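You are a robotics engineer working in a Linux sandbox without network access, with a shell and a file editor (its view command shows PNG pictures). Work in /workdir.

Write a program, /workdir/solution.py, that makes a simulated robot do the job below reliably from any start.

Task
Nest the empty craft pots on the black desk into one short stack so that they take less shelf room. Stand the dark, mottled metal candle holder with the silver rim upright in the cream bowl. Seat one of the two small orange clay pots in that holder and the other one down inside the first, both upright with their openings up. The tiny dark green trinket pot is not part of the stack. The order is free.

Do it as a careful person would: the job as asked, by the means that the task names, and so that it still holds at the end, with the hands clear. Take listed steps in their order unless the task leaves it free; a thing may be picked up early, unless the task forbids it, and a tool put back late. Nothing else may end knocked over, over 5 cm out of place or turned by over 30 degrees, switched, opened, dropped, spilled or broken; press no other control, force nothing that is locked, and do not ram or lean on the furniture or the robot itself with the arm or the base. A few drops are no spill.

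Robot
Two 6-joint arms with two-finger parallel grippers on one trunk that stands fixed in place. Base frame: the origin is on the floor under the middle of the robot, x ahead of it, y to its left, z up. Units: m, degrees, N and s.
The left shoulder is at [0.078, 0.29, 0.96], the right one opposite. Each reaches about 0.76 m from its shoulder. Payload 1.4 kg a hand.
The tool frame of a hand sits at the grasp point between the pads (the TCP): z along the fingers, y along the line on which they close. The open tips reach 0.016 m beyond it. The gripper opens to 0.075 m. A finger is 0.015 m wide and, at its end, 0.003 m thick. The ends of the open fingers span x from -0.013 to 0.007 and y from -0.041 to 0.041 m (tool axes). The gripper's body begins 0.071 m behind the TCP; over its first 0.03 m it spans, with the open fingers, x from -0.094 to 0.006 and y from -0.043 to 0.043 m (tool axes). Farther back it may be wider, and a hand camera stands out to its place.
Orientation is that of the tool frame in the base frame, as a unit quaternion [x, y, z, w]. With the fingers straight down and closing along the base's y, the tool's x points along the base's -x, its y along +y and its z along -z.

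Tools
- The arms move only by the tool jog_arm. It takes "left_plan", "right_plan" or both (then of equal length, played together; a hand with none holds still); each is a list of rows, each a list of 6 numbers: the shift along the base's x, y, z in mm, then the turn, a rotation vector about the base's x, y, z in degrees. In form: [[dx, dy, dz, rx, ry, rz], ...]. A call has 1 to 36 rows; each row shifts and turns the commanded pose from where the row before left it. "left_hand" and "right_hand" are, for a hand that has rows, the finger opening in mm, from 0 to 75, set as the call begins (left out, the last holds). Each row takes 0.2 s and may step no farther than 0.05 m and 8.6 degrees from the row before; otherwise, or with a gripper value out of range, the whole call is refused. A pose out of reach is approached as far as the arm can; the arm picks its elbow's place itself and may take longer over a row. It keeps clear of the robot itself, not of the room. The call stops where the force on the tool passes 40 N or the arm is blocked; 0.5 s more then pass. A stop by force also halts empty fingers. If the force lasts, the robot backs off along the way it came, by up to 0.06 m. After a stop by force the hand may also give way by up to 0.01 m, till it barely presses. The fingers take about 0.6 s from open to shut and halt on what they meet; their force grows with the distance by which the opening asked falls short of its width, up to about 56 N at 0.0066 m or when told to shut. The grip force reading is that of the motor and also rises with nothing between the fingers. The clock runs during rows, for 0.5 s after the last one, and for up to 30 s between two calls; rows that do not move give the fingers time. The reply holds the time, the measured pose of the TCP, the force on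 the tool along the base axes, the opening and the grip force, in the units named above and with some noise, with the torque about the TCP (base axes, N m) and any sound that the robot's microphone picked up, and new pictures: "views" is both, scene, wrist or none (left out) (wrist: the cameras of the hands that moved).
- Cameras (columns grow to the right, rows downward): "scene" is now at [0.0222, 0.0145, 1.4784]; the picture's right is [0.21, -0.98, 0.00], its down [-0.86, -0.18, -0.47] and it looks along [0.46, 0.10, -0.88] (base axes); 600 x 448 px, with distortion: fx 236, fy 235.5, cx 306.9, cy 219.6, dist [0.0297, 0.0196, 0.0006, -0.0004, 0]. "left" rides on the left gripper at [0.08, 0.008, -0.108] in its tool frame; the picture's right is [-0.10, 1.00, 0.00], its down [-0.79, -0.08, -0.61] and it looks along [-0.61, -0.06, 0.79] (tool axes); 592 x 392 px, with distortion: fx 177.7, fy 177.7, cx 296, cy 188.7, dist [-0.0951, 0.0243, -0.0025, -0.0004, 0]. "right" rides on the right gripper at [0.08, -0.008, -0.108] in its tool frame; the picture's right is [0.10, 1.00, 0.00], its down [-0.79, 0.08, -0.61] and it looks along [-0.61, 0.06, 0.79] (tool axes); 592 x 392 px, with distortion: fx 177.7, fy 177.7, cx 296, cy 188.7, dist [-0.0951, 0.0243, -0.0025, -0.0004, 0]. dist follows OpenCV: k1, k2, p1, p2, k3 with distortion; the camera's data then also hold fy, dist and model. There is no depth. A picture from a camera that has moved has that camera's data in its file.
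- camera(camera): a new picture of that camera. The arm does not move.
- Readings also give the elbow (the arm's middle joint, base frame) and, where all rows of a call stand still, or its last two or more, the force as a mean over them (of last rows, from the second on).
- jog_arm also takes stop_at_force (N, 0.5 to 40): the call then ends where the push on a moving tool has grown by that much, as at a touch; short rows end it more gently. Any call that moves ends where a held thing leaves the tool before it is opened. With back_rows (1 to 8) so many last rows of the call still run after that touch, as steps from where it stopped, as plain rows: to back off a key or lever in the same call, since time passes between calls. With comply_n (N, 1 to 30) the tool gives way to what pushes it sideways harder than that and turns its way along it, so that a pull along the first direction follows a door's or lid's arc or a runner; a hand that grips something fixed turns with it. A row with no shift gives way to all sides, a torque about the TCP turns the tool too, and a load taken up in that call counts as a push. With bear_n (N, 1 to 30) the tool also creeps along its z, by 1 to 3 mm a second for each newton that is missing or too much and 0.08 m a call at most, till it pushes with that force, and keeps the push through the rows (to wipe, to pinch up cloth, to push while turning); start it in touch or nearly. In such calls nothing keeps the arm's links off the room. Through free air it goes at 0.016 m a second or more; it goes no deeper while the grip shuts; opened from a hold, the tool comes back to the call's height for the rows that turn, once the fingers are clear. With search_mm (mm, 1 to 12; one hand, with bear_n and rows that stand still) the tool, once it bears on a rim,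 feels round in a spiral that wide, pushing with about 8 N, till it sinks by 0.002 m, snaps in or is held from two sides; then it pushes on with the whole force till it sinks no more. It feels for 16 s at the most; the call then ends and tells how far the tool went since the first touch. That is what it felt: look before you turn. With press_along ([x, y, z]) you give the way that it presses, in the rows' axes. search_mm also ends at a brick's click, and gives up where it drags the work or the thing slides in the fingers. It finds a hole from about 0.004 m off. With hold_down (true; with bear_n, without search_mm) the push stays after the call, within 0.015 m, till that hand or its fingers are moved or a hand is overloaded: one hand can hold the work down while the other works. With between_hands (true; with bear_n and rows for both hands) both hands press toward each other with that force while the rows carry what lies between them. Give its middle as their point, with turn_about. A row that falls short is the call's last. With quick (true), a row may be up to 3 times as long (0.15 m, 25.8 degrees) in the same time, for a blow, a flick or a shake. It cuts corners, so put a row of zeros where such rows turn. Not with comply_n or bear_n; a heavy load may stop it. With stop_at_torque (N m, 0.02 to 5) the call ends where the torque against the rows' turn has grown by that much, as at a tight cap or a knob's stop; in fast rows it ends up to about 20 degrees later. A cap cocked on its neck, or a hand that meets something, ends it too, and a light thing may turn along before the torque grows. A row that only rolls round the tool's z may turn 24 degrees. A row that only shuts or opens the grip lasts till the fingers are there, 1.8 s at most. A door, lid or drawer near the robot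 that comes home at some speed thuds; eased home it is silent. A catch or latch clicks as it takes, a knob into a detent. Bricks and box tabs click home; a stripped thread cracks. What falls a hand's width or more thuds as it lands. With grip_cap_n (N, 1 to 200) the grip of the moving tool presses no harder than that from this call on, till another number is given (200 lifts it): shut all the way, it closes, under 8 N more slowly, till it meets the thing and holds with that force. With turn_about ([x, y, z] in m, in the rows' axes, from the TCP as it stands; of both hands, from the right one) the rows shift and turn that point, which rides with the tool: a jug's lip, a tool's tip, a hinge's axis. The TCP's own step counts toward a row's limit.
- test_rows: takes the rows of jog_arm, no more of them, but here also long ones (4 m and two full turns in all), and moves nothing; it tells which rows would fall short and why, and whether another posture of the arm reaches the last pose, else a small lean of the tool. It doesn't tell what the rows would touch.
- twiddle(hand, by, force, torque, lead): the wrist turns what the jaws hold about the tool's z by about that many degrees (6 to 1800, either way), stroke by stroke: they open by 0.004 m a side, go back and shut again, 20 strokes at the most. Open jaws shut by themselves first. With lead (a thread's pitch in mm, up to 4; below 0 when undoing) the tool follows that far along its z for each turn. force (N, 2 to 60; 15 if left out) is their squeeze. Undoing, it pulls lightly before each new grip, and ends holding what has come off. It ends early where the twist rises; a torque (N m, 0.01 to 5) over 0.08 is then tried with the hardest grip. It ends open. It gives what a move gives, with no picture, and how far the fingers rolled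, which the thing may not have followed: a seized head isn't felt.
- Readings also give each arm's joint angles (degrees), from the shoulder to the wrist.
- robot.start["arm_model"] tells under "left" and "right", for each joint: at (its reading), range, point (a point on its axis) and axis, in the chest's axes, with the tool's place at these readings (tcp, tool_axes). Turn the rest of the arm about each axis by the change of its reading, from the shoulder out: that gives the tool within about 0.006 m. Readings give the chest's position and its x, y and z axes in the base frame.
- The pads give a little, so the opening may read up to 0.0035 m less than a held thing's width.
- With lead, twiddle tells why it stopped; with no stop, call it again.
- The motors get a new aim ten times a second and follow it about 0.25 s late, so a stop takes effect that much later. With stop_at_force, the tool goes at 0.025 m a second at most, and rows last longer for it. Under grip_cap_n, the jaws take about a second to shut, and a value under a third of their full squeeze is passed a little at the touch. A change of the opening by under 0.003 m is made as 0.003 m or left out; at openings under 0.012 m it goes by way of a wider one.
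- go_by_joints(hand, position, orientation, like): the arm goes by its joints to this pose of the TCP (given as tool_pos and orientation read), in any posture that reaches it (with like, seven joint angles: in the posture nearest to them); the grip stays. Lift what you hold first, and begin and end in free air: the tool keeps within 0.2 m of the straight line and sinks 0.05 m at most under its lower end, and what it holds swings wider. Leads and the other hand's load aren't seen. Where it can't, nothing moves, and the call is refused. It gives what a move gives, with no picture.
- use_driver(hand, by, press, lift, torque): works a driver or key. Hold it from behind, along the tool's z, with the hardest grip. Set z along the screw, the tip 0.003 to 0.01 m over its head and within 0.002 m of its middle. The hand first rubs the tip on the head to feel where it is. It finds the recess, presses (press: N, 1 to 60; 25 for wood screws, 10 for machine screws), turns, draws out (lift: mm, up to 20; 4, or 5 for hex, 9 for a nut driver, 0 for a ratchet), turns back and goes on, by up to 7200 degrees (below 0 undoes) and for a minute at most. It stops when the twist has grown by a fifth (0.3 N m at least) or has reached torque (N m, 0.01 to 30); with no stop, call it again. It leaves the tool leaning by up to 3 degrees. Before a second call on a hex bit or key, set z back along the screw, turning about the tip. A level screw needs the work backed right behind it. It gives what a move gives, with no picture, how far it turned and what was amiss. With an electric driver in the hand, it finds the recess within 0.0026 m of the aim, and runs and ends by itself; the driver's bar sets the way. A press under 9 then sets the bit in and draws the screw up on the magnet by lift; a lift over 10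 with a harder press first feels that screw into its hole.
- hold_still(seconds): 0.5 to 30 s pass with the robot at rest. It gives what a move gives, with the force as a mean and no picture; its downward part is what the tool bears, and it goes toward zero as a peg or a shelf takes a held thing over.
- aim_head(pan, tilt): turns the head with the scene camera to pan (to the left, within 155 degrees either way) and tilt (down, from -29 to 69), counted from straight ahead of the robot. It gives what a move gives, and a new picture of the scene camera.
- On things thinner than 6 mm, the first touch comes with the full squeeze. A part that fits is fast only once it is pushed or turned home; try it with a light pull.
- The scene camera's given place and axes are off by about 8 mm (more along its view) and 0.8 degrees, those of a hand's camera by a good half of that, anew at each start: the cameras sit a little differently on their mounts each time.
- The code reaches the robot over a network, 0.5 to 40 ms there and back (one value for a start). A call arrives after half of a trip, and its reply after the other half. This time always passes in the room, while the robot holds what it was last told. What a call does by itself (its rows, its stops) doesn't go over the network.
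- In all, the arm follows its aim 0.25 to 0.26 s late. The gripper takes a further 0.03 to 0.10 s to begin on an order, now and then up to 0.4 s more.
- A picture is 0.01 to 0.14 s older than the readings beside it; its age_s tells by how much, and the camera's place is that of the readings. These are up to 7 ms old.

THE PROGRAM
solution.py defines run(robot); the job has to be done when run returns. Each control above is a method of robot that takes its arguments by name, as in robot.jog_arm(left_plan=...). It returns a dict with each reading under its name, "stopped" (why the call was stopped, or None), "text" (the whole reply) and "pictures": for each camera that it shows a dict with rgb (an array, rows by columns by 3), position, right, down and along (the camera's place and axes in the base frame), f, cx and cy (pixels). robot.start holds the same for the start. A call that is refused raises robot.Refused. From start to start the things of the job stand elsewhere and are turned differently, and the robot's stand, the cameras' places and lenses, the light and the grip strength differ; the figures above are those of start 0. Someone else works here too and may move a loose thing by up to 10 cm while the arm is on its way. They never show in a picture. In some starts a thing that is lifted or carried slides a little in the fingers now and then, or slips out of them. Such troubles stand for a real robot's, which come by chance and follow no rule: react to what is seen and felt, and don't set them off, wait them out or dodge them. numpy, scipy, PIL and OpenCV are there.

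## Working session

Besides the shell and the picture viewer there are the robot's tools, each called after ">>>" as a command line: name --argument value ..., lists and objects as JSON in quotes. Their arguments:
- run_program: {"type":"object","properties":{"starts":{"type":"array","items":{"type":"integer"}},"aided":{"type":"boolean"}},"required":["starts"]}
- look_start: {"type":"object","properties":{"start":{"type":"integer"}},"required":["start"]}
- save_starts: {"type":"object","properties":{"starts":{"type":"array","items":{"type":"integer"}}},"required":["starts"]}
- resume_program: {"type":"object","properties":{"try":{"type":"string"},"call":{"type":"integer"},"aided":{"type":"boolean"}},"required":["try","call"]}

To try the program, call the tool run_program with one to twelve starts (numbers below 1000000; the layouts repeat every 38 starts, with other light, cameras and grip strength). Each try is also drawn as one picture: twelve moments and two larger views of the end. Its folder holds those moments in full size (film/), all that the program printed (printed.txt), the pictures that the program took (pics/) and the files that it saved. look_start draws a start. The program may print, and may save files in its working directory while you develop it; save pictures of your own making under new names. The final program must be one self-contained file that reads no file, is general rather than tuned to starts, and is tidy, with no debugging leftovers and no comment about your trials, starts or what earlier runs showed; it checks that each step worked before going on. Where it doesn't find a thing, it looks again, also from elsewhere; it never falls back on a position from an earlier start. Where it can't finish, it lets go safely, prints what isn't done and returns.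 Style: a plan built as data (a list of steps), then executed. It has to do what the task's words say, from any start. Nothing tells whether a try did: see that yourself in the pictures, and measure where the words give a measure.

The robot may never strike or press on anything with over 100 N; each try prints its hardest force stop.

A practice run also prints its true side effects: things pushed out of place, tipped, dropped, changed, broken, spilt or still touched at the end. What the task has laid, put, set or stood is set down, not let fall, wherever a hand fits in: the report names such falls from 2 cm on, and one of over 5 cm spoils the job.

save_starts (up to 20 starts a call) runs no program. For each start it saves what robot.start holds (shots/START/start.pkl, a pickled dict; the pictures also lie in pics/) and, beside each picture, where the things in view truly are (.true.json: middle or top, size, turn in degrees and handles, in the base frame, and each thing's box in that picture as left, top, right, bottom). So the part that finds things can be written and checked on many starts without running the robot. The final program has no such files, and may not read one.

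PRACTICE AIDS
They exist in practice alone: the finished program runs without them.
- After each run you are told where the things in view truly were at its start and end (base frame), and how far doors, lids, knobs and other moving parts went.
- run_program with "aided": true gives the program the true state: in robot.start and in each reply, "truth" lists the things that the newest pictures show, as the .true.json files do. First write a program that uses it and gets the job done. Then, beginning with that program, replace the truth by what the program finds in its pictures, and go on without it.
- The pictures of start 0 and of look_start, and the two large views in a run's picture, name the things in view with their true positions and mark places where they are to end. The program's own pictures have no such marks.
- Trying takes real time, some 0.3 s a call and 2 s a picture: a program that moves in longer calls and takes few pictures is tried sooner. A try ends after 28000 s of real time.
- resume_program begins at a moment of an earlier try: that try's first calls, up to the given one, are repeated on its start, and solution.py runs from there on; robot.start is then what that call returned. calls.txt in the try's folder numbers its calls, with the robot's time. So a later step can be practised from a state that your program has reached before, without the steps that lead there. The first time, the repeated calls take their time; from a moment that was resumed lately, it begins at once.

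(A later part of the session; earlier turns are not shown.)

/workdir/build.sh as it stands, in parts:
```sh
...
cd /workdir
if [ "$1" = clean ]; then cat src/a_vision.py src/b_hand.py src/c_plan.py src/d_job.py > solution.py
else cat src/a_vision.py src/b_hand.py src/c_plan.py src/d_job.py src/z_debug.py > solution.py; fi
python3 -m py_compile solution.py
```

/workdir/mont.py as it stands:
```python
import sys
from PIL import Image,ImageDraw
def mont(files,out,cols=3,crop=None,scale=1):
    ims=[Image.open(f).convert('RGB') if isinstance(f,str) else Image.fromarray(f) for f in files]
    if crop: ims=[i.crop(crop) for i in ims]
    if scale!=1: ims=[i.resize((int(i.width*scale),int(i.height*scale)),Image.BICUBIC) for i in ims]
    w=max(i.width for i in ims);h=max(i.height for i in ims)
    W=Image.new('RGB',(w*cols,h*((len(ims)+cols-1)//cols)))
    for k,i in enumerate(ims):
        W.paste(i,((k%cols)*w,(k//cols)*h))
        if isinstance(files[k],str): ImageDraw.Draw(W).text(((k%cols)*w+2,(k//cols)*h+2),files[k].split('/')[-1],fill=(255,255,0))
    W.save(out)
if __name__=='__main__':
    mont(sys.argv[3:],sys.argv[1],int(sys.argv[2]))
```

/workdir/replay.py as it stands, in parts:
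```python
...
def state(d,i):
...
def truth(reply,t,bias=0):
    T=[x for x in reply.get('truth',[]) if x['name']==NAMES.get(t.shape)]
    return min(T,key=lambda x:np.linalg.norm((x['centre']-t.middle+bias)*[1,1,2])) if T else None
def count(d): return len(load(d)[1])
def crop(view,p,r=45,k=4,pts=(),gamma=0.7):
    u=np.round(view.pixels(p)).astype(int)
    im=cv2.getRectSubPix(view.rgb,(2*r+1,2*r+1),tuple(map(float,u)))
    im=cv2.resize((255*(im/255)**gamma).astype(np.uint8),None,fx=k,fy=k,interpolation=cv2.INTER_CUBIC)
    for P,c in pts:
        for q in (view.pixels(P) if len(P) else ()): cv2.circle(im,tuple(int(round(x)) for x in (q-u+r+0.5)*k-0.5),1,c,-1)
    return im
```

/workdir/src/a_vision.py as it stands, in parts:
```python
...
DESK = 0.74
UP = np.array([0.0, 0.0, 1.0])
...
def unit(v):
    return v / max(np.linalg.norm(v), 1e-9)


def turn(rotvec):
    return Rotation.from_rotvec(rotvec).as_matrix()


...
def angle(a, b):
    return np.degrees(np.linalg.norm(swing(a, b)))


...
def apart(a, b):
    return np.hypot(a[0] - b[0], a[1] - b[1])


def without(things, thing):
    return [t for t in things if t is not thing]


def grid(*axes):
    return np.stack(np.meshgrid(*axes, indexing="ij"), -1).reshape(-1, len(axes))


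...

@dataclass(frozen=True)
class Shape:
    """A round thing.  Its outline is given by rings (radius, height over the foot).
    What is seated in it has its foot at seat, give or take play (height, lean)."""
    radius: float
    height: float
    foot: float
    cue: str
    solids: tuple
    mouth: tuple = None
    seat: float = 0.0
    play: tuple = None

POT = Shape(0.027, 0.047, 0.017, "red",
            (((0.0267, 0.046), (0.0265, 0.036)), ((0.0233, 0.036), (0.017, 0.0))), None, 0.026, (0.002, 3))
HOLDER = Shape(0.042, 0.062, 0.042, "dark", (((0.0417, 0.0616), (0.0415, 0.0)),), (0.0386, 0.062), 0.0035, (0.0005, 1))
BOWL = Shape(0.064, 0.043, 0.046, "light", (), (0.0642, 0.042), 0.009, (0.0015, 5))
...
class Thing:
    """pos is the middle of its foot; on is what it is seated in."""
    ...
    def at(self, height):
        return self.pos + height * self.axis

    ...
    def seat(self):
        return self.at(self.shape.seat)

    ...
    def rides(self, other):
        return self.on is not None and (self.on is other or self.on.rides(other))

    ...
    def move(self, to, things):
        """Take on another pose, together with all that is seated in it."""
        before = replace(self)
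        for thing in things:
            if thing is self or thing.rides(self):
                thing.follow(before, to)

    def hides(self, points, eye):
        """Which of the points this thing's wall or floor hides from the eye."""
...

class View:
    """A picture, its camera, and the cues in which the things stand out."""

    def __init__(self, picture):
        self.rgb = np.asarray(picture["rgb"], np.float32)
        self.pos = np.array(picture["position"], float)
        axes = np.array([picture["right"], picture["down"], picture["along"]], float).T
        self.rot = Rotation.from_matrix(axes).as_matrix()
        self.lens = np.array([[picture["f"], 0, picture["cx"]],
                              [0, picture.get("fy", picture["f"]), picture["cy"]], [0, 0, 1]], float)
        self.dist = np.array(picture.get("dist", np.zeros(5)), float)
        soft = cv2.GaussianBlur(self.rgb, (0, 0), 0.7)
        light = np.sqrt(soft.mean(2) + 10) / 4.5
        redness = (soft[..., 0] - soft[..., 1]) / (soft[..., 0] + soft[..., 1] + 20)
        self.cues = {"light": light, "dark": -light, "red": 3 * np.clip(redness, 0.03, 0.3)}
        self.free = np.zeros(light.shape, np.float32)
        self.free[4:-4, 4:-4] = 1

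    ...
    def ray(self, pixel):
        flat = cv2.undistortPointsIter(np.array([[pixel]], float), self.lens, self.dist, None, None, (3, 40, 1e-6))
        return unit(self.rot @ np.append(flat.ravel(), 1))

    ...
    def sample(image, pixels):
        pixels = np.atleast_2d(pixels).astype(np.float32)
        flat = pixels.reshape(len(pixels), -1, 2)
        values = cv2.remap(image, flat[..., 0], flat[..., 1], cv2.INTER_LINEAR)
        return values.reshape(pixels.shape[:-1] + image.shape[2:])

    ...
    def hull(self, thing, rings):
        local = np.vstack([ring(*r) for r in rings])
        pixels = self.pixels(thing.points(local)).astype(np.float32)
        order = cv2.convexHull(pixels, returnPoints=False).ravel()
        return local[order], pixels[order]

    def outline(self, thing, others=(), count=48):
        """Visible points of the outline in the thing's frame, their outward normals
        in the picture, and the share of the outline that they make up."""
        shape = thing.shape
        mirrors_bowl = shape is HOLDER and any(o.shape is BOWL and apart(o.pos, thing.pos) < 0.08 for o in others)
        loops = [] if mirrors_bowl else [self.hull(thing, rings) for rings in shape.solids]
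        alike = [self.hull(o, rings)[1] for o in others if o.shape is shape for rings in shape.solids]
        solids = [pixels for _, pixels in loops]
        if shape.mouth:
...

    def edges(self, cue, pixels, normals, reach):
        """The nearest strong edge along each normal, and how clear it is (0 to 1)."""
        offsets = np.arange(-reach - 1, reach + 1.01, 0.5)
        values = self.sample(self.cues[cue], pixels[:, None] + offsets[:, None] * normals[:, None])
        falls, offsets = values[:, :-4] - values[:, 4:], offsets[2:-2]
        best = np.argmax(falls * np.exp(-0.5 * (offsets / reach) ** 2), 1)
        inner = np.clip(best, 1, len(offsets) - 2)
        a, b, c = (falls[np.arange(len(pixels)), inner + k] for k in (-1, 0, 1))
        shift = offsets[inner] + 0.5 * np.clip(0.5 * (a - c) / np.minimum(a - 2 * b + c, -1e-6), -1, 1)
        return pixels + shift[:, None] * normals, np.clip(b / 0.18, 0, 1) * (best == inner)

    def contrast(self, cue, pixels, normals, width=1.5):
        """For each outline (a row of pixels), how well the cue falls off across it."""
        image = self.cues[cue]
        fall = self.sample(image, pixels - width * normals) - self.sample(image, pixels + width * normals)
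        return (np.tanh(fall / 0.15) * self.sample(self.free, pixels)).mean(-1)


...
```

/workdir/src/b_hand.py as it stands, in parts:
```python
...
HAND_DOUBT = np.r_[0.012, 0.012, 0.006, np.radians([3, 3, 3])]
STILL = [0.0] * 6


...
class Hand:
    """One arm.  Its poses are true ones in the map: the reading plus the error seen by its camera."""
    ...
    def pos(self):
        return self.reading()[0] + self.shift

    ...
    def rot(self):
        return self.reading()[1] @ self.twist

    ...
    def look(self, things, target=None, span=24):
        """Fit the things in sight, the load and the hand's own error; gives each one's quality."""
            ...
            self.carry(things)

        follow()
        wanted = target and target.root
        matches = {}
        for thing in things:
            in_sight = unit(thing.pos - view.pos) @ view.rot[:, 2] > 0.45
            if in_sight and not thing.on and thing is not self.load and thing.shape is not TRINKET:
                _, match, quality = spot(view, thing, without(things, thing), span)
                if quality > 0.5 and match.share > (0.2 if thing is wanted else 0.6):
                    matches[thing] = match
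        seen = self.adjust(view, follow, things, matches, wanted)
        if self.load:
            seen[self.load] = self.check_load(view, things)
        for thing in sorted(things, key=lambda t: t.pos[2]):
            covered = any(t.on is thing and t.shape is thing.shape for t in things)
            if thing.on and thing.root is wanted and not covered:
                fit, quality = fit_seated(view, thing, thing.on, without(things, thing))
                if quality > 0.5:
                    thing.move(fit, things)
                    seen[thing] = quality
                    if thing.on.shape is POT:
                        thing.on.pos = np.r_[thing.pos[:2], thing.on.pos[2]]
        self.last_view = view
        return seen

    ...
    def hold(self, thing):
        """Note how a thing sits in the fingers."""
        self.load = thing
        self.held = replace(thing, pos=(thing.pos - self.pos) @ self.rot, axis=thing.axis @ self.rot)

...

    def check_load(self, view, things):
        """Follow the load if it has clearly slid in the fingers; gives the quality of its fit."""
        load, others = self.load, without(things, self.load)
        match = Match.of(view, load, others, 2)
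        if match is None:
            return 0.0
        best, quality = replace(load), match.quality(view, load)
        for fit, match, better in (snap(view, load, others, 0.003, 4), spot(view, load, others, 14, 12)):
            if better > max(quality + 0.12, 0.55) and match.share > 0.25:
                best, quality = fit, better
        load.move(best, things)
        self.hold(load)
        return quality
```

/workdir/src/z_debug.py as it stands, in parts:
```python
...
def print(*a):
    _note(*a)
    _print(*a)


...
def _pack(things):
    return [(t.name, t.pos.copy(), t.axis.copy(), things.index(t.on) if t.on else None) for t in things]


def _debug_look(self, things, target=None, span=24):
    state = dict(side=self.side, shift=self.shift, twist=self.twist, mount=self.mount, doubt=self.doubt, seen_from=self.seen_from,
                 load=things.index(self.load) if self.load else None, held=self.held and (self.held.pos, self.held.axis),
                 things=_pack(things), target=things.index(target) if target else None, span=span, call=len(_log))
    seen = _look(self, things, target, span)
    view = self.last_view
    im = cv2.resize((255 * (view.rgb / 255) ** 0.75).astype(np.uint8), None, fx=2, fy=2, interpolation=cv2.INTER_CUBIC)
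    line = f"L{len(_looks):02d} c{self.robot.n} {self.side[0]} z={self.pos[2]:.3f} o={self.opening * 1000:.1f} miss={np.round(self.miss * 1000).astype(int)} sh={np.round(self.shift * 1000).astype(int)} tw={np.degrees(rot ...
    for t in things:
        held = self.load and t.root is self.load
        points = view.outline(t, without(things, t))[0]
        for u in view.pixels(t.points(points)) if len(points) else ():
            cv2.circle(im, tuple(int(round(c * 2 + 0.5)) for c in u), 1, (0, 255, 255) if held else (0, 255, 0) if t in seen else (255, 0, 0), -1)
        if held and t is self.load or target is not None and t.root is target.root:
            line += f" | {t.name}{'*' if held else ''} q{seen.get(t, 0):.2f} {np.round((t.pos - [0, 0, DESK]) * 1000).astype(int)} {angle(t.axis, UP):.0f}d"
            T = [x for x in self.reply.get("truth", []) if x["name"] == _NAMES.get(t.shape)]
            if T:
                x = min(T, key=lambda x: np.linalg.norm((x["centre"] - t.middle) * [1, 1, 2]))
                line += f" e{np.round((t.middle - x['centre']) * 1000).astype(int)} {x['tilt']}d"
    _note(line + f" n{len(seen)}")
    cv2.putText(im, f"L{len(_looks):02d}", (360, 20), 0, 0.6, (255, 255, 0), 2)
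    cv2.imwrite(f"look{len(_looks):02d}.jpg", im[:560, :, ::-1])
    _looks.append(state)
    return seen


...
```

View /workdir/v/a.png

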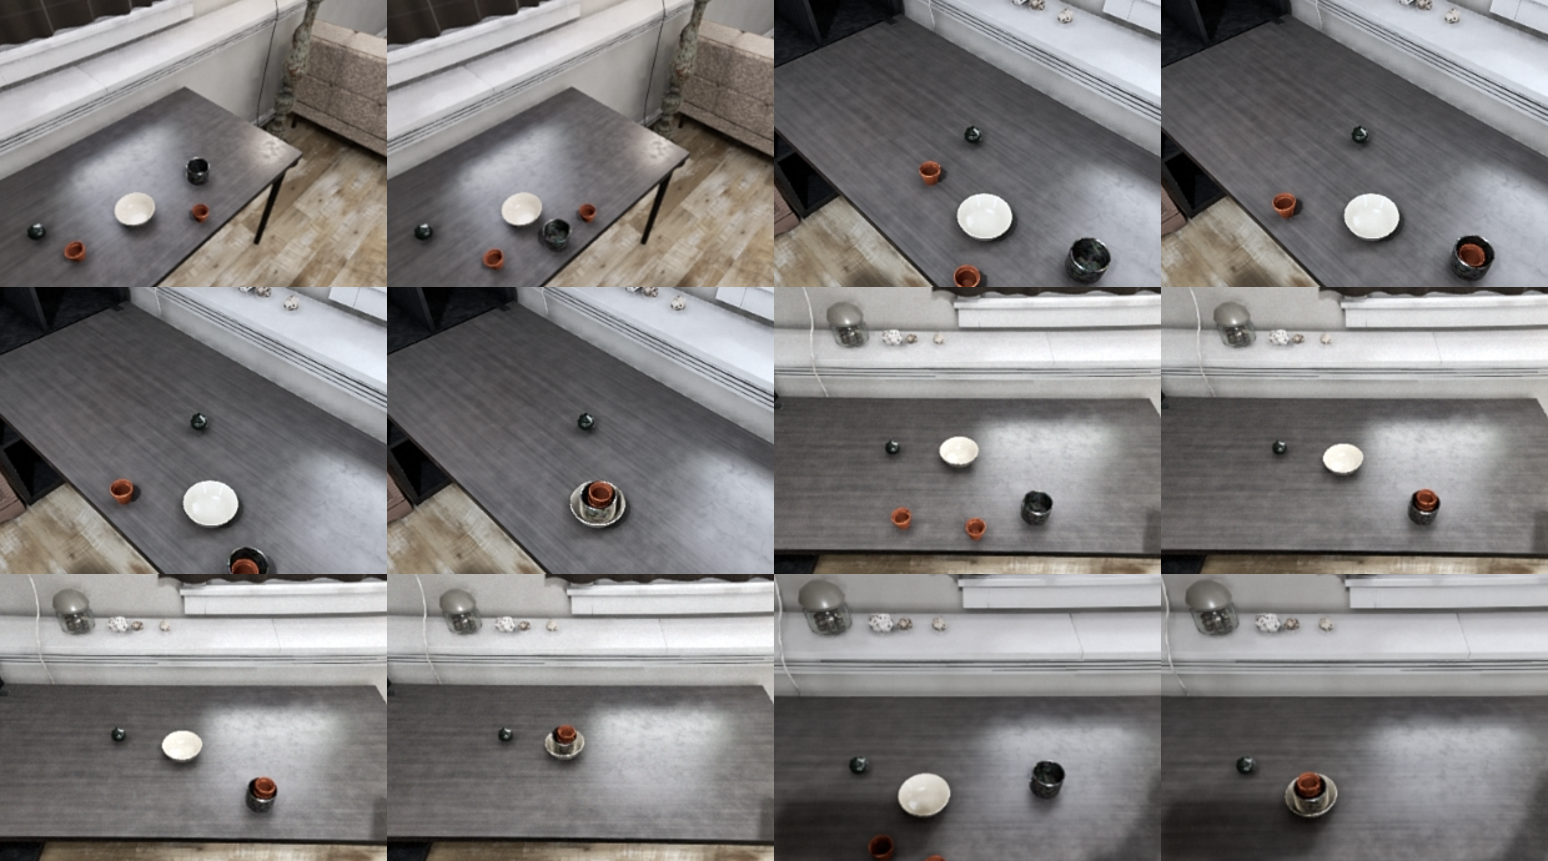

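```bash
cd /workdir && python3 - <<'EOF'
p='src/a_vision.py'; s=open(p).read()

s=s.replace('''POT = Shape(0.027, 0.047, 0.017, "red",
            (((0.0267, 0.046), (0.0265, 0.036)), ((0.0233, 0.036), (0.017, 0.0))), None, 0.026, (0.002, 3))''',
'''POT = Shape(0.027, 0.047, 0.017, "red",
            (((0.0267, 0.046), (0.0265, 0.036)), ((0.0233, 0.036), (0.017, 0.0))), (0.0263, 0.0463), 0.026, (0.002, 3))''')

s=s.replace('''        self.cues = {"light": light, "dark": -light, "red": 3 * np.clip(redness, 0.03, 0.3)}
''','''        glow = np.sqrt(np.maximum(soft[..., 0] - 0.8 * soft[..., 1], 0) + 5) / 4.5
        self.cues = {"light": light, "dark": -light, "red": 3 * np.clip(redness, 0.03, 0.3), "glow": glow}
''')

a=s.index('    def outline(self, thing'); b=s.index('    def edges(self')
s=s[:a]+'''    def features(self, thing, others):
        """The cue, the solids and the mouth by which a thing shows from here.  Of a pot down in the holder
        only the lip is lit.  From above, the holder's wall mirrors the bowl; from the side, it has no mouth."""
        shape = thing.shape
        steep = unit(self.pos - thing.top) @ thing.axis
        if shape is POT:
            sunk = any(o.shape is HOLDER and np.linalg.norm(o.at(0.052) - thing.top) < 0.02 for o in others)
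            return ("glow", (), shape.mouth) if sunk else (shape.cue, shape.solids, None)
        if shape is HOLDER:
            mirrors = steep > 0.6 and any(o.shape is BOWL and apart(o.pos, thing.pos) < 0.08 for o in others)
            return shape.cue, () if mirrors else shape.solids, shape.mouth if steep > 0.12 else None
        return shape.cue, shape.solids, shape.mouth

    def outline(self, thing, others=(), count=48):
        """The part of a thing's outline that nothing hides."""
        cue, solids, mouth = self.features(thing, others)
        loops = [self.hull(thing, rings) for rings in solids + (((mouth,),) if mouth else ())]
        polygons = [pixels for _, pixels in loops[:len(solids)]]
        alike = [self.hull(o, rings)[1] for o in others if o.shape is thing.shape for rings in solids]
        points, normals, total = [], [], 0
        for index, (local, pixels) in enumerate(loops):
            number = count * 3 // 2 if index == len(solids) else count * 2 // 3 if mouth else count
            steps = np.roll(pixels, -1, 0) - pixels
            lengths = np.linalg.norm(steps, axis=1) + 1e-9
            ends = np.cumsum(lengths)
            along = (np.arange(number) + 0.5) / number * ends[-1]
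            side = np.searchsorted(ends, along)
            part = (1 - (ends[side] - along) / lengths[side])[:, None]
            spots = local[side] + part * (np.roll(local, -1, 0) - local)[side]
            seen = (pixels[side] + part * steps[side]).tolist()

            def clear_of(polygon, margin):
                return np.array([cv2.pointPolygonTest(polygon, p, True) < -margin for p in seen])

            keep = np.ones(number, bool)
            if index < len(solids):
                for polygon in polygons[:index] + polygons[index + 1:]:
                    keep &= clear_of(polygon, 0.7)
                if mouth:
                    keep &= spots[:, 2] < mouth[1] - 0.004
            total += keep.sum()
            for polygon in alike:
                keep &= clear_of(polygon, 2.0)
            points.append(spots[keep])
            normals.append((steps[side][:, ::-1] * [1, -1] / lengths[side, None])[keep])
        points, normals = np.vstack(points), np.vstack(normals)
        if len(points):
            world = thing.points(points)
            keep = self.sample(self.free, self.pixels(world)) > 0.99
            for other in others:
                keep &= ~other.hides(world, self.pos)
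            points, normals = points[keep], normals[keep]
        return Outline(cue, points, normals, len(points) / max(total, 1))

'''+s[b:]

s=s.replace('''class View:
''','''@dataclass
class Outline:
    """Points in a thing's frame, their outward normals in the picture, and the share of the whole that they are."""
    cue: str
    points: np.ndarray
    normals: np.ndarray
    share: float


class View:
''')

a=s.index('    def contrast(self')
s=s[:a]+'''    def contrast(self, outline, pixels, width=1.5):
        """For each placing of an outline (a row of pixels), how well its cue falls off across it."""
        inner, outer = (self.sample(self.cues[outline.cue], pixels + k * width * outline.normals) for k in (-1, 1))
        return (np.tanh((inner - outer) / 0.15) * self.sample(self.free, pixels)).mean(-1)


@dataclass
class Match:
    """A thing's outline and the picture's edges that go with it."""
    outline: Outline
    edges: np.ndarray
    weights: np.ndarray

    @classmethod
    def of(cls, view, thing, others, reach):
        outline = view.outline(thing, others)
        if len(outline.points) < 8:
            return None
        pixels = view.pixels(thing.points(outline.points))
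        return cls(outline, *view.edges(outline.cue, pixels, outline.normals, reach))

    def misses(self, view, world):
        return ((view.pixels(world) - self.edges) * self.outline.normals).sum(1)

    def quality(self, view, thing):
        return float(np.mean(self.weights * (np.abs(self.misses(view, thing.points(self.outline.points))) < 1.2)))

    def slopes(self, view, thing):
        world = thing.points(self.outline.points)
        misses = self.misses(view, world)
        slopes = np.array([self.misses(view, world + 1e-5 * e) - misses for e in np.eye(3)]).T / 1e-5
        return world, misses, slopes


@dataclass
class Fit:
    thing: Thing
    match: Match = None
    quality: float = 0.0

    @property
    def share(self):
        return self.match.outline.share if self.match else 0.0


def nudged(thing, step):
    """A thing shifted, and turned about its middle."""
    axis = turn(step[3:]) @ thing.axis
    return replace(thing, pos=thing.middle + step[:3] - axis * thing.shape.height / 2, axis=axis)


def leeway(shift, lean):
    """The six ways in which a pose may be off, as columns of shift and turn."""
    return np.diag(np.r_[np.broadcast_to(shift, 3), np.radians(np.broadcast_to(lean, 3))])


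def snap(view, guess, others, modes, reaches=(3, 2, 2)):
    """Fit a thing to the edges near its guessed outline, within the leeway given by modes."""
    thing, amounts = guess, np.zeros(6)
    for reach in reaches:
        match = Match.of(view, thing, others, reach)
        if match is None:
            return Fit(thing)
        for _ in range(2):
            world, misses, slopes = match.slopes(view, thing)
            jacobian = np.c_[slopes, np.cross(world - thing.middle, slopes)] @ modes
            weighted = jacobian.T * (match.weights / (1 + (misses / (0.35 * reach)) ** 2))
            amounts -= np.linalg.solve(weighted @ jacobian + np.eye(6), weighted @ misses + amounts)
            thing = nudged(guess, modes @ amounts)
    return Fit(thing, match, match.quality(view, thing))


def search(view, guess, others, modes, amounts):
    """Of the poses that lie by these amounts of the modes from the guess, the one with the best contrast."""
    outline = view.outline(guess, others, 28)
    if len(outline.points) < 6:
        return guess, 0.0
    steps, arms = amounts @ modes.T, guess.points(outline.points) - guess.middle
    placings = np.einsum("sij,pj->spi", turn(steps[:, 3:]), arms) + guess.middle + steps[:, None, :3]
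    scores = view.contrast(outline, view.pixels(placings), 1.3)
    return nudged(guess, steps[scores.argmax()]), scores.max()


def sweep(view, guess, others, reach):
    """The best place for a thing on its level, within reach of the guess, and the contrast there."""
    return search(view, guess, others, leeway(reach, 0), grid(*[np.linspace(-1, 1, 21)] * 2, *[[0]] * 4))


def spot(view, guess, others, span):
    """Look for a thing within span pixels of its guessed place, nearer or farther too."""
    outline = view.outline(guess, others, 28)
    if outline.share < 0.2:
        return Fit(guess)
    middle = guess.middle
    centre, pixels = view.pixels(middle), view.pixels(guess.points(outline.points))
    shifts = grid(*[np.arange(-span, span + 1, 2.0)] * 2)
    scales = np.exp(np.linspace(-1, 1, 5) * min(0.18, 0.04 + span / 200))
    scores = np.array([view.contrast(outline, centre + (pixels - centre) * k + shifts[:, None]) for k in scales])
    scores -= 0.08 * (shifts ** 2).sum(1) / span ** 2
    best = Fit(guess)
    for _ in range(3):
        k, s = np.unravel_index(scores.argmax(), scores.shape)
        moved = view.pos + view.ray(centre + shifts[s]) * np.linalg.norm(middle - view.pos) / scales[k]
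        found = replace(guess, pos=guess.pos + moved - middle)
        around = [replace(o, pos=o.pos + moved - middle) if o.rides(guess) else o for o in others]
        best = max(best, snap(view, found, around, leeway(0.02, 4), (5, 3, 2, 2)), key=lambda fit: fit.quality)
        if best.quality > 0.75:
            break
        scores[:, np.linalg.norm(shifts - shifts[s], axis=1) < 5] = -1
    return best


def fit_seated(view, thing, others):
    """Fit a seated thing where it was last seen or, if that is clearly better, anywhere in its seat."""
    base = thing.on
    height, lean = base.shape.play
    anywhere, _ = sweep(view, replace(thing, pos=base.seat, axis=base.axis), others, 0.003 if base.shape is POT else 0.012)
    near, far = (snap(view, guess, others, leeway((0.002, 0.002, height), lean)) for guess in (thing, anywhere))
    return far if far.quality > near.quality + 0.08 else near


def scan(view, shape, others=()):
    """The likeliest places of such a thing on the desk, with their contrast, best first."""
    tiles = grid(np.arange(0.3, 0.95, 0.1), np.arange(-0.55, 0.6, 0.1), [DESK])
    found = []
    for thing, score in sorted((sweep(view, Thing("", shape, tile), (), 0.05) for tile in tiles), key=lambda f: -f[1]):
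        if all(apart(thing.pos, o.pos) > 0.8 * (shape.radius + o.shape.radius) for o in [*others, *(f[0] for f in found)]):
            found.append((thing, score))
    return found
'''
open(p,'w').write(s)

p='src/b_hand.py'; s=open(p).read()
s=s.replace('''                _, match, quality = spot(view, thing, without(things, thing), span)
                if quality > 0.5 and match.share > (0.2 if thing is wanted else 0.6):
                    matches[thing] = match
''','''                fit = spot(view, thing, without(things, thing), span)
                if fit.quality > 0.5 and fit.share > (0.2 if thing is wanted else 0.6):
                    matches[thing] = fit.match
''')
s=s.replace('''                fit, quality = fit_seated(view, thing, thing.on, without(things, thing))
                if quality > 0.5:
                    thing.move(fit, things)
                    seen[thing] = quality
''','''                fit = fit_seated(view, thing, without(things, thing))
                if fit.quality > 0.55 and fit.share > 0.3:
                    thing.move(fit.thing, things)
                    seen[thing] = fit.quality
''')
a=s.index('    def check_load(')
s=s[:a]+'''    def check_load(self, view, things):
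        """Follow the load as it slides between the pads or turns about them; gives the quality of its fit."""
        load, others = self.load, without(things, self.load)
        match = Match.of(view, load, others, 2)
        if match is None:
            return 0.0
        arm = load.middle - self.pos - 0.006 * self.rot[:, 2]
        modes = np.block([[self.rot, np.cross(self.rot.T, arm).T], [np.zeros((3, 3)), self.rot]]) @ LOAD_LEEWAY
        slid, _ = search(view, load, others, modes, LOAD_SLIDES)
        near, far = snap(view, load, others, modes / 2), snap(view, slid, others, modes / 2)
        best = Fit(replace(load), match, match.quality(view, load))
        for fit, gain in ((near, 0.05), (far, 0.15)):
            if fit.quality > max(best.quality + gain, 0.55) and fit.share > 0.35:
                best = fit
        load.move(best.thing, things)
        self.hold(load)
        return best.quality
'''
s=s.replace('''STILL = [0.0] * 6
''','''LOAD_LEEWAY = leeway((0.004, 0.002, 0.004), (5, 6, 8))
LOAD_SLIDES = grid(range(-2, 3), [0], range(-2, 4), range(-2, 3), range(-3, 4), range(-3, 4))
STILL = [0.0] * 6
''')
open(p,'w').write(s)
p='src/z_debug.py'; s=open(p).read()
s=s.replace("points = view.outline(t, without(things, t))[0]","points = view.outline(t, without(things, t)).points")
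s=s.replace("things=_pack(things),","planned=self.planned and (self.planned.pos, self.planned.rot, self.planned.opening), things=_pack(things),")
open(p,'w').write(s)
EOF
cat > t13.py <<'EOF'
from replay import *
import time
def show(d,ls=None):
    for i in ls or range(count(d)):
        h,things,target,span,reply=state(d,i)
        t0=time.process_time()
        seen=h.look(things,target,span)
        line=f"L{i:02d} {time.process_time()-t0:.1f}s {h.side[0]} z={h.pos[2]:.3f}"
        ref=None
        for t in things:
            held=h.load and t.root is h.load
            if held and t is h.load or target is not None and t.root is target.root:
                x=truth(reply,t,0 if ref is None else -ref)
                if x is None: continue
                e=t.middle-x['centre']
                if ref is None: ref=e
                line+=f" | {t.name}{'*' if held else ''} q{seen.get(t,0):.2f} e{np.round(e*1000).astype(int)} {angle(t.axis,UP):.0f}/{x['tilt']}d"
        print(line,f'n{len(seen)}')
for a in sys.argv[1:]:
    d,_,ls=a.partition(':');print('==',d)
    d=sorted(glob.glob(f'runs/{d}'))[-1] if '_' in d else sorted(glob.glob(f'runs/*_start{d}'))[-1]
    show(d,[i for l in ls.split(',') for r in [list(map(int,l.split('-')))] for i in range(r[0],r[-1]+1)] if ls else None)
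EOF
python3 t13.py 30:3-8,13-16,21-28,33-36,45-58 33:5-10,15-19,23-44
```

```text
== 30
L03 0.2s r z=0.869 | pot* q1.00 e[23 -1  0] 5/5d n3
L04 0.2s r z=0.876 | holder q0.83 e[22 -3  0] 0/0d | pot* q0.84 e[22 -2  2] 3/1d n4
L05 0.2s r z=0.862 | holder q0.85 e[22 -2  0] 0/0d | pot* q0.84 e[21 -1  2] 1/3d n4
L06 0.2s r z=0.805 | holder q0.91 e[23  0  0] 0/0d | pot* q1.00 e[21  0  2] 3/2d n3
L07 0.2s r z=0.791 | holder q0.88 e[23  1  0] 0/0d | pot* q1.00 e[19  1  3] 2/3d n3
L08 0.2s r z=0.862 | holder q0.89 e[23 -3  0] 0/0d | pot q0.96 e[23 -2  1] 2/0d n4
L13 0.2s l z=0.874 | holder q0.99 e[15 -5  0] 0/0d | pot q0.97 e[14 -4  1] 1/0d | pot* q1.00 e[15 -6  0] 1/2d n3
L14 0.2s l z=0.855 | holder q0.97 e[16 -5  0] 0/0d | pot q0.93 e[16 -5  1] 2/0d | pot* q0.81 e[16 -6  0] 1/1d n3
L15 0.1s l z=0.830 | holder q0.96 e[16 -4  0] 0/0d | pot q0.59 e[17 -8 -1] 1/3d | pot* q0.85 e[17 -4  1] 2/2d n3
L16 0.1s l z=0.829 | holder q0.69 e[16 -4 -1] 0/2d | pot q0.00 e[21 -7 -3] 0/6d | pot* q0.83 e[16 -4 -1] 5/3d n2
L21 0.2s r z=0.893 | holder q0.88 e[20 -5  0] 0/0d | pot q0.65 e[21 -4  1] 2/0d n4
L22 0.2s r z=0.841 | holder q0.84 e[20 -6  0] 0/0d | pot q0.89 e[20 -6  1] 2/0d n4
L23 0.1s r z=0.800 | holder q0.72 e[20 -7  0] 0/0d | pot q0.97 e[20 -7  0] 1/0d n4
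L24 0.2s r z=0.860 | holder* q0.83 e[22 -8  0] 9/8d n3
L25 0.2s r z=0.866 | holder* q0.87 e[19 -6  1] 5/5d n1
L26 0.2s r z=0.817 | holder* q0.68 e[24 -1 -1] 4/4d n1
L27 0.2s r z=0.801 | holder* q0.68 e[23 -3 -2] 1/3d n1
L28 0.1s r z=0.875 | holder q0.83 e[21 -7  0] 0/0d | pot q0.65 e[22 -6  0] 2/0d n3
L33 0.2s l z=0.862 | holder q0.78 e[19 -7  0] 0/0d | pot q0.98 e[19 -6  0] 1/0d | pot* q0.76 e[19 -6  0] 3/1d n4
L34 0.2s l z=0.858 | holder q0.78 e[20 -7  0] 0/0d | pot q0.83 e[20 -5  0] 1/0d | pot* q0.84 e[20 -6  0] 1/3d n4
L35 0.2s l z=0.835 | holder q0.73 e[19 -5  0] 0/0d | pot q0.76 e[21 -6 -1] 0/4d | pot* q0.90 e[17 -3  1] 3/7d n4
L36 0.2s l z=0.834 | holder q0.75 e[18 -6  0] 0/0d | pot q0.74 e[21 -9 -2] 1/7d | pot* q0.95 e[16 -1  2] 4/7d n4
L45 0.2s l z=0.855 | holder q0.74 e[20 -5  0] 0/0d | pot q0.86 e[20 -5  0] 0/0d | pot* q0.88 e[20 -5 -3] 3/0d n4
L46 0.2s l z=0.856 | holder q0.80 e[19 -5  0] 0/0d | pot q0.78 e[19 -5  0] 1/0d | pot* q0.91 e[17 -2  0] 0/2d n4
L47 0.2s l z=0.833 | holder q0.80 e[19 -5  0] 0/0d | pot q0.00 e[21 -4 -1] 0/4d | pot* q0.94 e[18 -2  2] 1/1d n3
L48 0.2s l z=0.813 | holder q0.82 e[20 -6  0] 0/0d | pot q0.00 e[20 -4  0] 0/0d | pot* q1.00 e[19 -1  2] 0/2d n3
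L49 0.1s l z=0.879 | holder q0.80 e[19 -4  0] 0/0d | pot q0.00 e[20 -5  0] 0/0d | pot q0.81 e[19 -6  1] 3/1d n3
L50 0.2s r z=0.891 | holder q0.82 e[21 -5  0] 0/0d | pot q0.00 e[23 -7  0] 0/0d | pot q0.89 e[22 -7  2] 2/1d n3
L51 0.1s r z=0.842 | holder q0.80 e[23 -6  0] 0/0d | pot q0.00 e[25 -5  0] 0/0d | pot q0.69 e[24 -6  1] 3/1d n3
L52 0.1s r z=0.798 | holder q0.74 e[24 -6  0] 0/0d | pot q0.00 e[24 -5  0] 0/0d | pot q0.74 e[25 -4  0] 1/2d n2
L53 0.1s r z=0.858 | holder* q0.88 e[24 -4  1] 3/3d n1
L54 0.2s r z=0.862 | bowl q1.00 e[22 -6 -1] 0/0d | holder* q0.78 e[24 -7 -2] 1/1d n2
L55 0.2s r z=0.854 | bowl q1.00 e[22 -6 -1] 0/0d | holder* q0.80 e[24 -5 -1] 0/1d n2
L56 0.2s r z=0.823 | bowl q1.00 e[21 -5 -1] 0/0d | holder* q0.75 e[24 -4 -1] 0/1d n2
L57 0.2s r z=0.805 | bowl q0.99 e[21 -4 -1] 0/0d | holder* q0.76 e[24 -4 -2] 1/1d n2
L58 0.1s r z=0.882 | bowl q1.00 e[20 -4 -1] 0/0d | holder q0.97 e[21 -6  0] 2/1d | pot q0.00 e[20 -5  0] 2/1d | pot q0.79 e[20 -4  0] 2/2d n3
== 33
L05 0.2s r z=0.875 | pot* q1.00 e[-9  1  1] 12/12d n3
L06 0.3s r z=0.876 | holder q0.80 e[-7 -4  0] 0/0d | pot* q0.97 e[-7 -3 -2] 4/2d n3
L07 0.2s r z=0.869 | holder q0.83 e[-7 -3  0] 0/0d | pot* q0.90 e[-6 -3 -1] 1/5d n3
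L08 0.2s r z=0.814 | holder q0.84 e[-6 -3  0] 0/0d | pot* q1.00 e[-8 -3  0] 3/5d n2
L09 0.1s r z=0.795 | holder q0.81 e[-7 -1  0] 0/0d | pot* q0.98 e[-8 -2  0] 2/3d n2
L10 0.1s r z=0.869 | holder q0.87 e[-6  0  0] 0/0d | pot q0.99 e[-7  0  0] 1/0d n2
L15 0.2s r z=0.877 | holder q0.96 e[ 1 -5  0] 0/0d | pot q0.93 e[ 0 -4  1] 1/0d | pot* q1.00 e[ 3 -5 -1] 1/2d n4
L16 0.2s r z=0.857 | holder q0.92 e[ 2 -5  0] 0/0d | pot q0.77 e[ 0 -4  1] 1/0d | pot* q0.78 e[ 3 -4 -2] 0/2d n4
L17 0.2s r z=0.831 | holder q0.91 e[ 1 -4  0] 0/0d | pot q0.00 e[ 3 -2  0] 0/0d | pot* q0.72 e[ 2 -4 -1] 1/2d n3
L18 0.2s r z=0.814 | holder q0.66 e[ 1 -4  0] 0/0d | pot q0.00 e[ 1 -3  0] 0/0d | pot* q1.00 e[ 3 -3 -1] 1/2d n3
L19 0.2s r z=0.887 | holder q0.92 e[ 0 -5  0] 0/0d | pot q0.00 e[ 1 -2  0] 0/0d | pot q0.87 e[ 1 -4 -2] 2/2d n3
L23 0.1s l z=0.853 | bowl* q0.96 e[-3 -3  5] 20/21d n1
L24 0.1s l z=0.901 | bowl* q0.70 e[ 10 -12   3] 6/9d n1
L25 0.1s l z=0.793 | bowl* q0.58 e[  3 -11  -3] 3/7d n1
L26 0.1s l z=0.779 | bowl* q0.77 e[ 2 -9  0] 4/4d n1
L27 0.1s l z=0.810 | bowl q0.85 e[-5 -4 -1] 0/0d n1
L28 0.2s l z=0.884 | holder q0.00 e[ 0 -5  0] 0/0d | pot q0.00 e[-3 -4  0] 0/0d | pot q0.00 e[-4 -5  1] 2/2d n0
L29 0.2s l z=0.884 | holder q0.00 e[ 0 -5  0] 0/0d | pot q0.00 e[-3 -4  0] 0/0d | pot q0.00 e[-4 -5  1] 2/2d n0
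L30 0.2s l z=0.891 | holder q0.68 e[  0 -12   0] 0/0d | pot q0.00 e[  0 -12   0] 0/0d | pot q0.77 e[ -1 -12   1] 2/2d n2
L31 0.1s l z=0.831 | holder q0.93 e[-2 -9  0] 0/0d | pot q0.00 e[-3 -8  0] 0/0d | pot q0.83 e[-3 -9  1] 2/2d n2
L32 0.1s l z=0.817 | holder q0.86 e[ -5 -10   0] 0/0d | pot q0.00 e[ -5 -13   0] 0/0d | pot q0.96 e[ -5 -13   1] 2/1d n2
L33 0.1s l z=0.837 | holder q0.95 e[ -4 -10   0] 0/0d | pot q0.00 e[ -5 -12   0] 0/0d | pot q0.83 e[ -5 -12   1] 1/1d n2
L34 0.1s l z=0.798 | holder q0.92 e[ -5 -10   0] 0/0d | pot q0.00 e[ -3 -11   0] 0/1d | pot q0.00 e[ -3 -10   1] 1/2d n1
L35 0.1s l z=0.798 | holder q0.93 e[ -5 -10   0] 0/0d | pot q0.00 e[ -3 -11   0] 0/1d | pot q0.00 e[ -3 -10   1] 1/2d n1
L36 0.1s l z=0.898 | holder q0.95 e[-4 -9  0] 0/0d | pot q0.00 e[ -2 -11   0] 0/0d | pot q0.88 e[ -2 -10   0] 1/1d n2
L37 0.1s l z=0.837 | holder q0.95 e[-4 -9  0] 0/0d | pot q0.00 e[ -3 -13   0] 0/0d | pot q0.85 e[ -3 -12   0] 1/1d n2
L38 0.1s l z=0.798 | holder q0.88 e[-4 -9  0] 0/0d | pot q0.00 e[ -2 -15   0] 0/0d | pot q0.00 e[ -2 -13   0] 1/1d n1
L39 0.1s l z=0.852 | holder* q0.82 e[ -3 -11   1] 1/2d n1
L40 0.1s l z=0.878 | bowl q0.93 e[ 2 -4 -1] 0/0d | holder* q0.91 e[ 2 -5  1] 3/2d n2
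L41 0.1s l z=0.853 | bowl q0.92 e[ 1 -4 -1] 0/0d | holder* q0.87 e[ 2 -5  2] 3/2d n2
L42 0.2s l z=0.821 | bowl q0.72 e[-3 -7 -1] 0/0d | holder* q0.44 e[-15 -26   2] 3/2d n2
L43 0.1s l z=0.809 | bowl q0.93 e[-2 -6 -1] 0/0d | holder* q0.51 e[-16 -24   4] 3/3d n2
L44 0.1s l z=0.876 | bowl q0.85 e[ 3 -7 -1] 0/0d | holder q0.57 e[ -2 -15   0] 1/8d | pot q0.00 e[  3 -12   0] 1/8d | pot q0.62 e[  5 -11   0] 6/8d n3
```

```bash
cd /workdir && cat > t14.py <<'EOF'
from replay import *
from mont import mont
d,i='runs/009_start33',28
h,things,target,span,reply=state(d,i)
import builtins
_spot=spot
ims=[]
def spot(view,guess,others,span):
    f=_spot(view,guess,others,span);print(guess.name,f.quality,f.share,view.outline(guess,others,28).share,f.thing.pos-guess.pos, view.pixels(guess.middle))
    ims.append(crop(view,guess.middle,r=110,k=3,pts=[(guess.points(view.outline(guess,others).points),(255,0,0))]+([(f.thing.points(f.match.outline.points),(0,255,0))] if f.match else [])))
    return f
Hand.look.__globals__['spot']=spot
print(h.look(things,target,span))
mont(ims,'v/a.png',2)
EOF
python3 t14.py
```

```text
holder 0.4567708969116211 0.6881720430107527 0.6545454545454545 [-0. -0.  0.] [227.   52.6]
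{}
```

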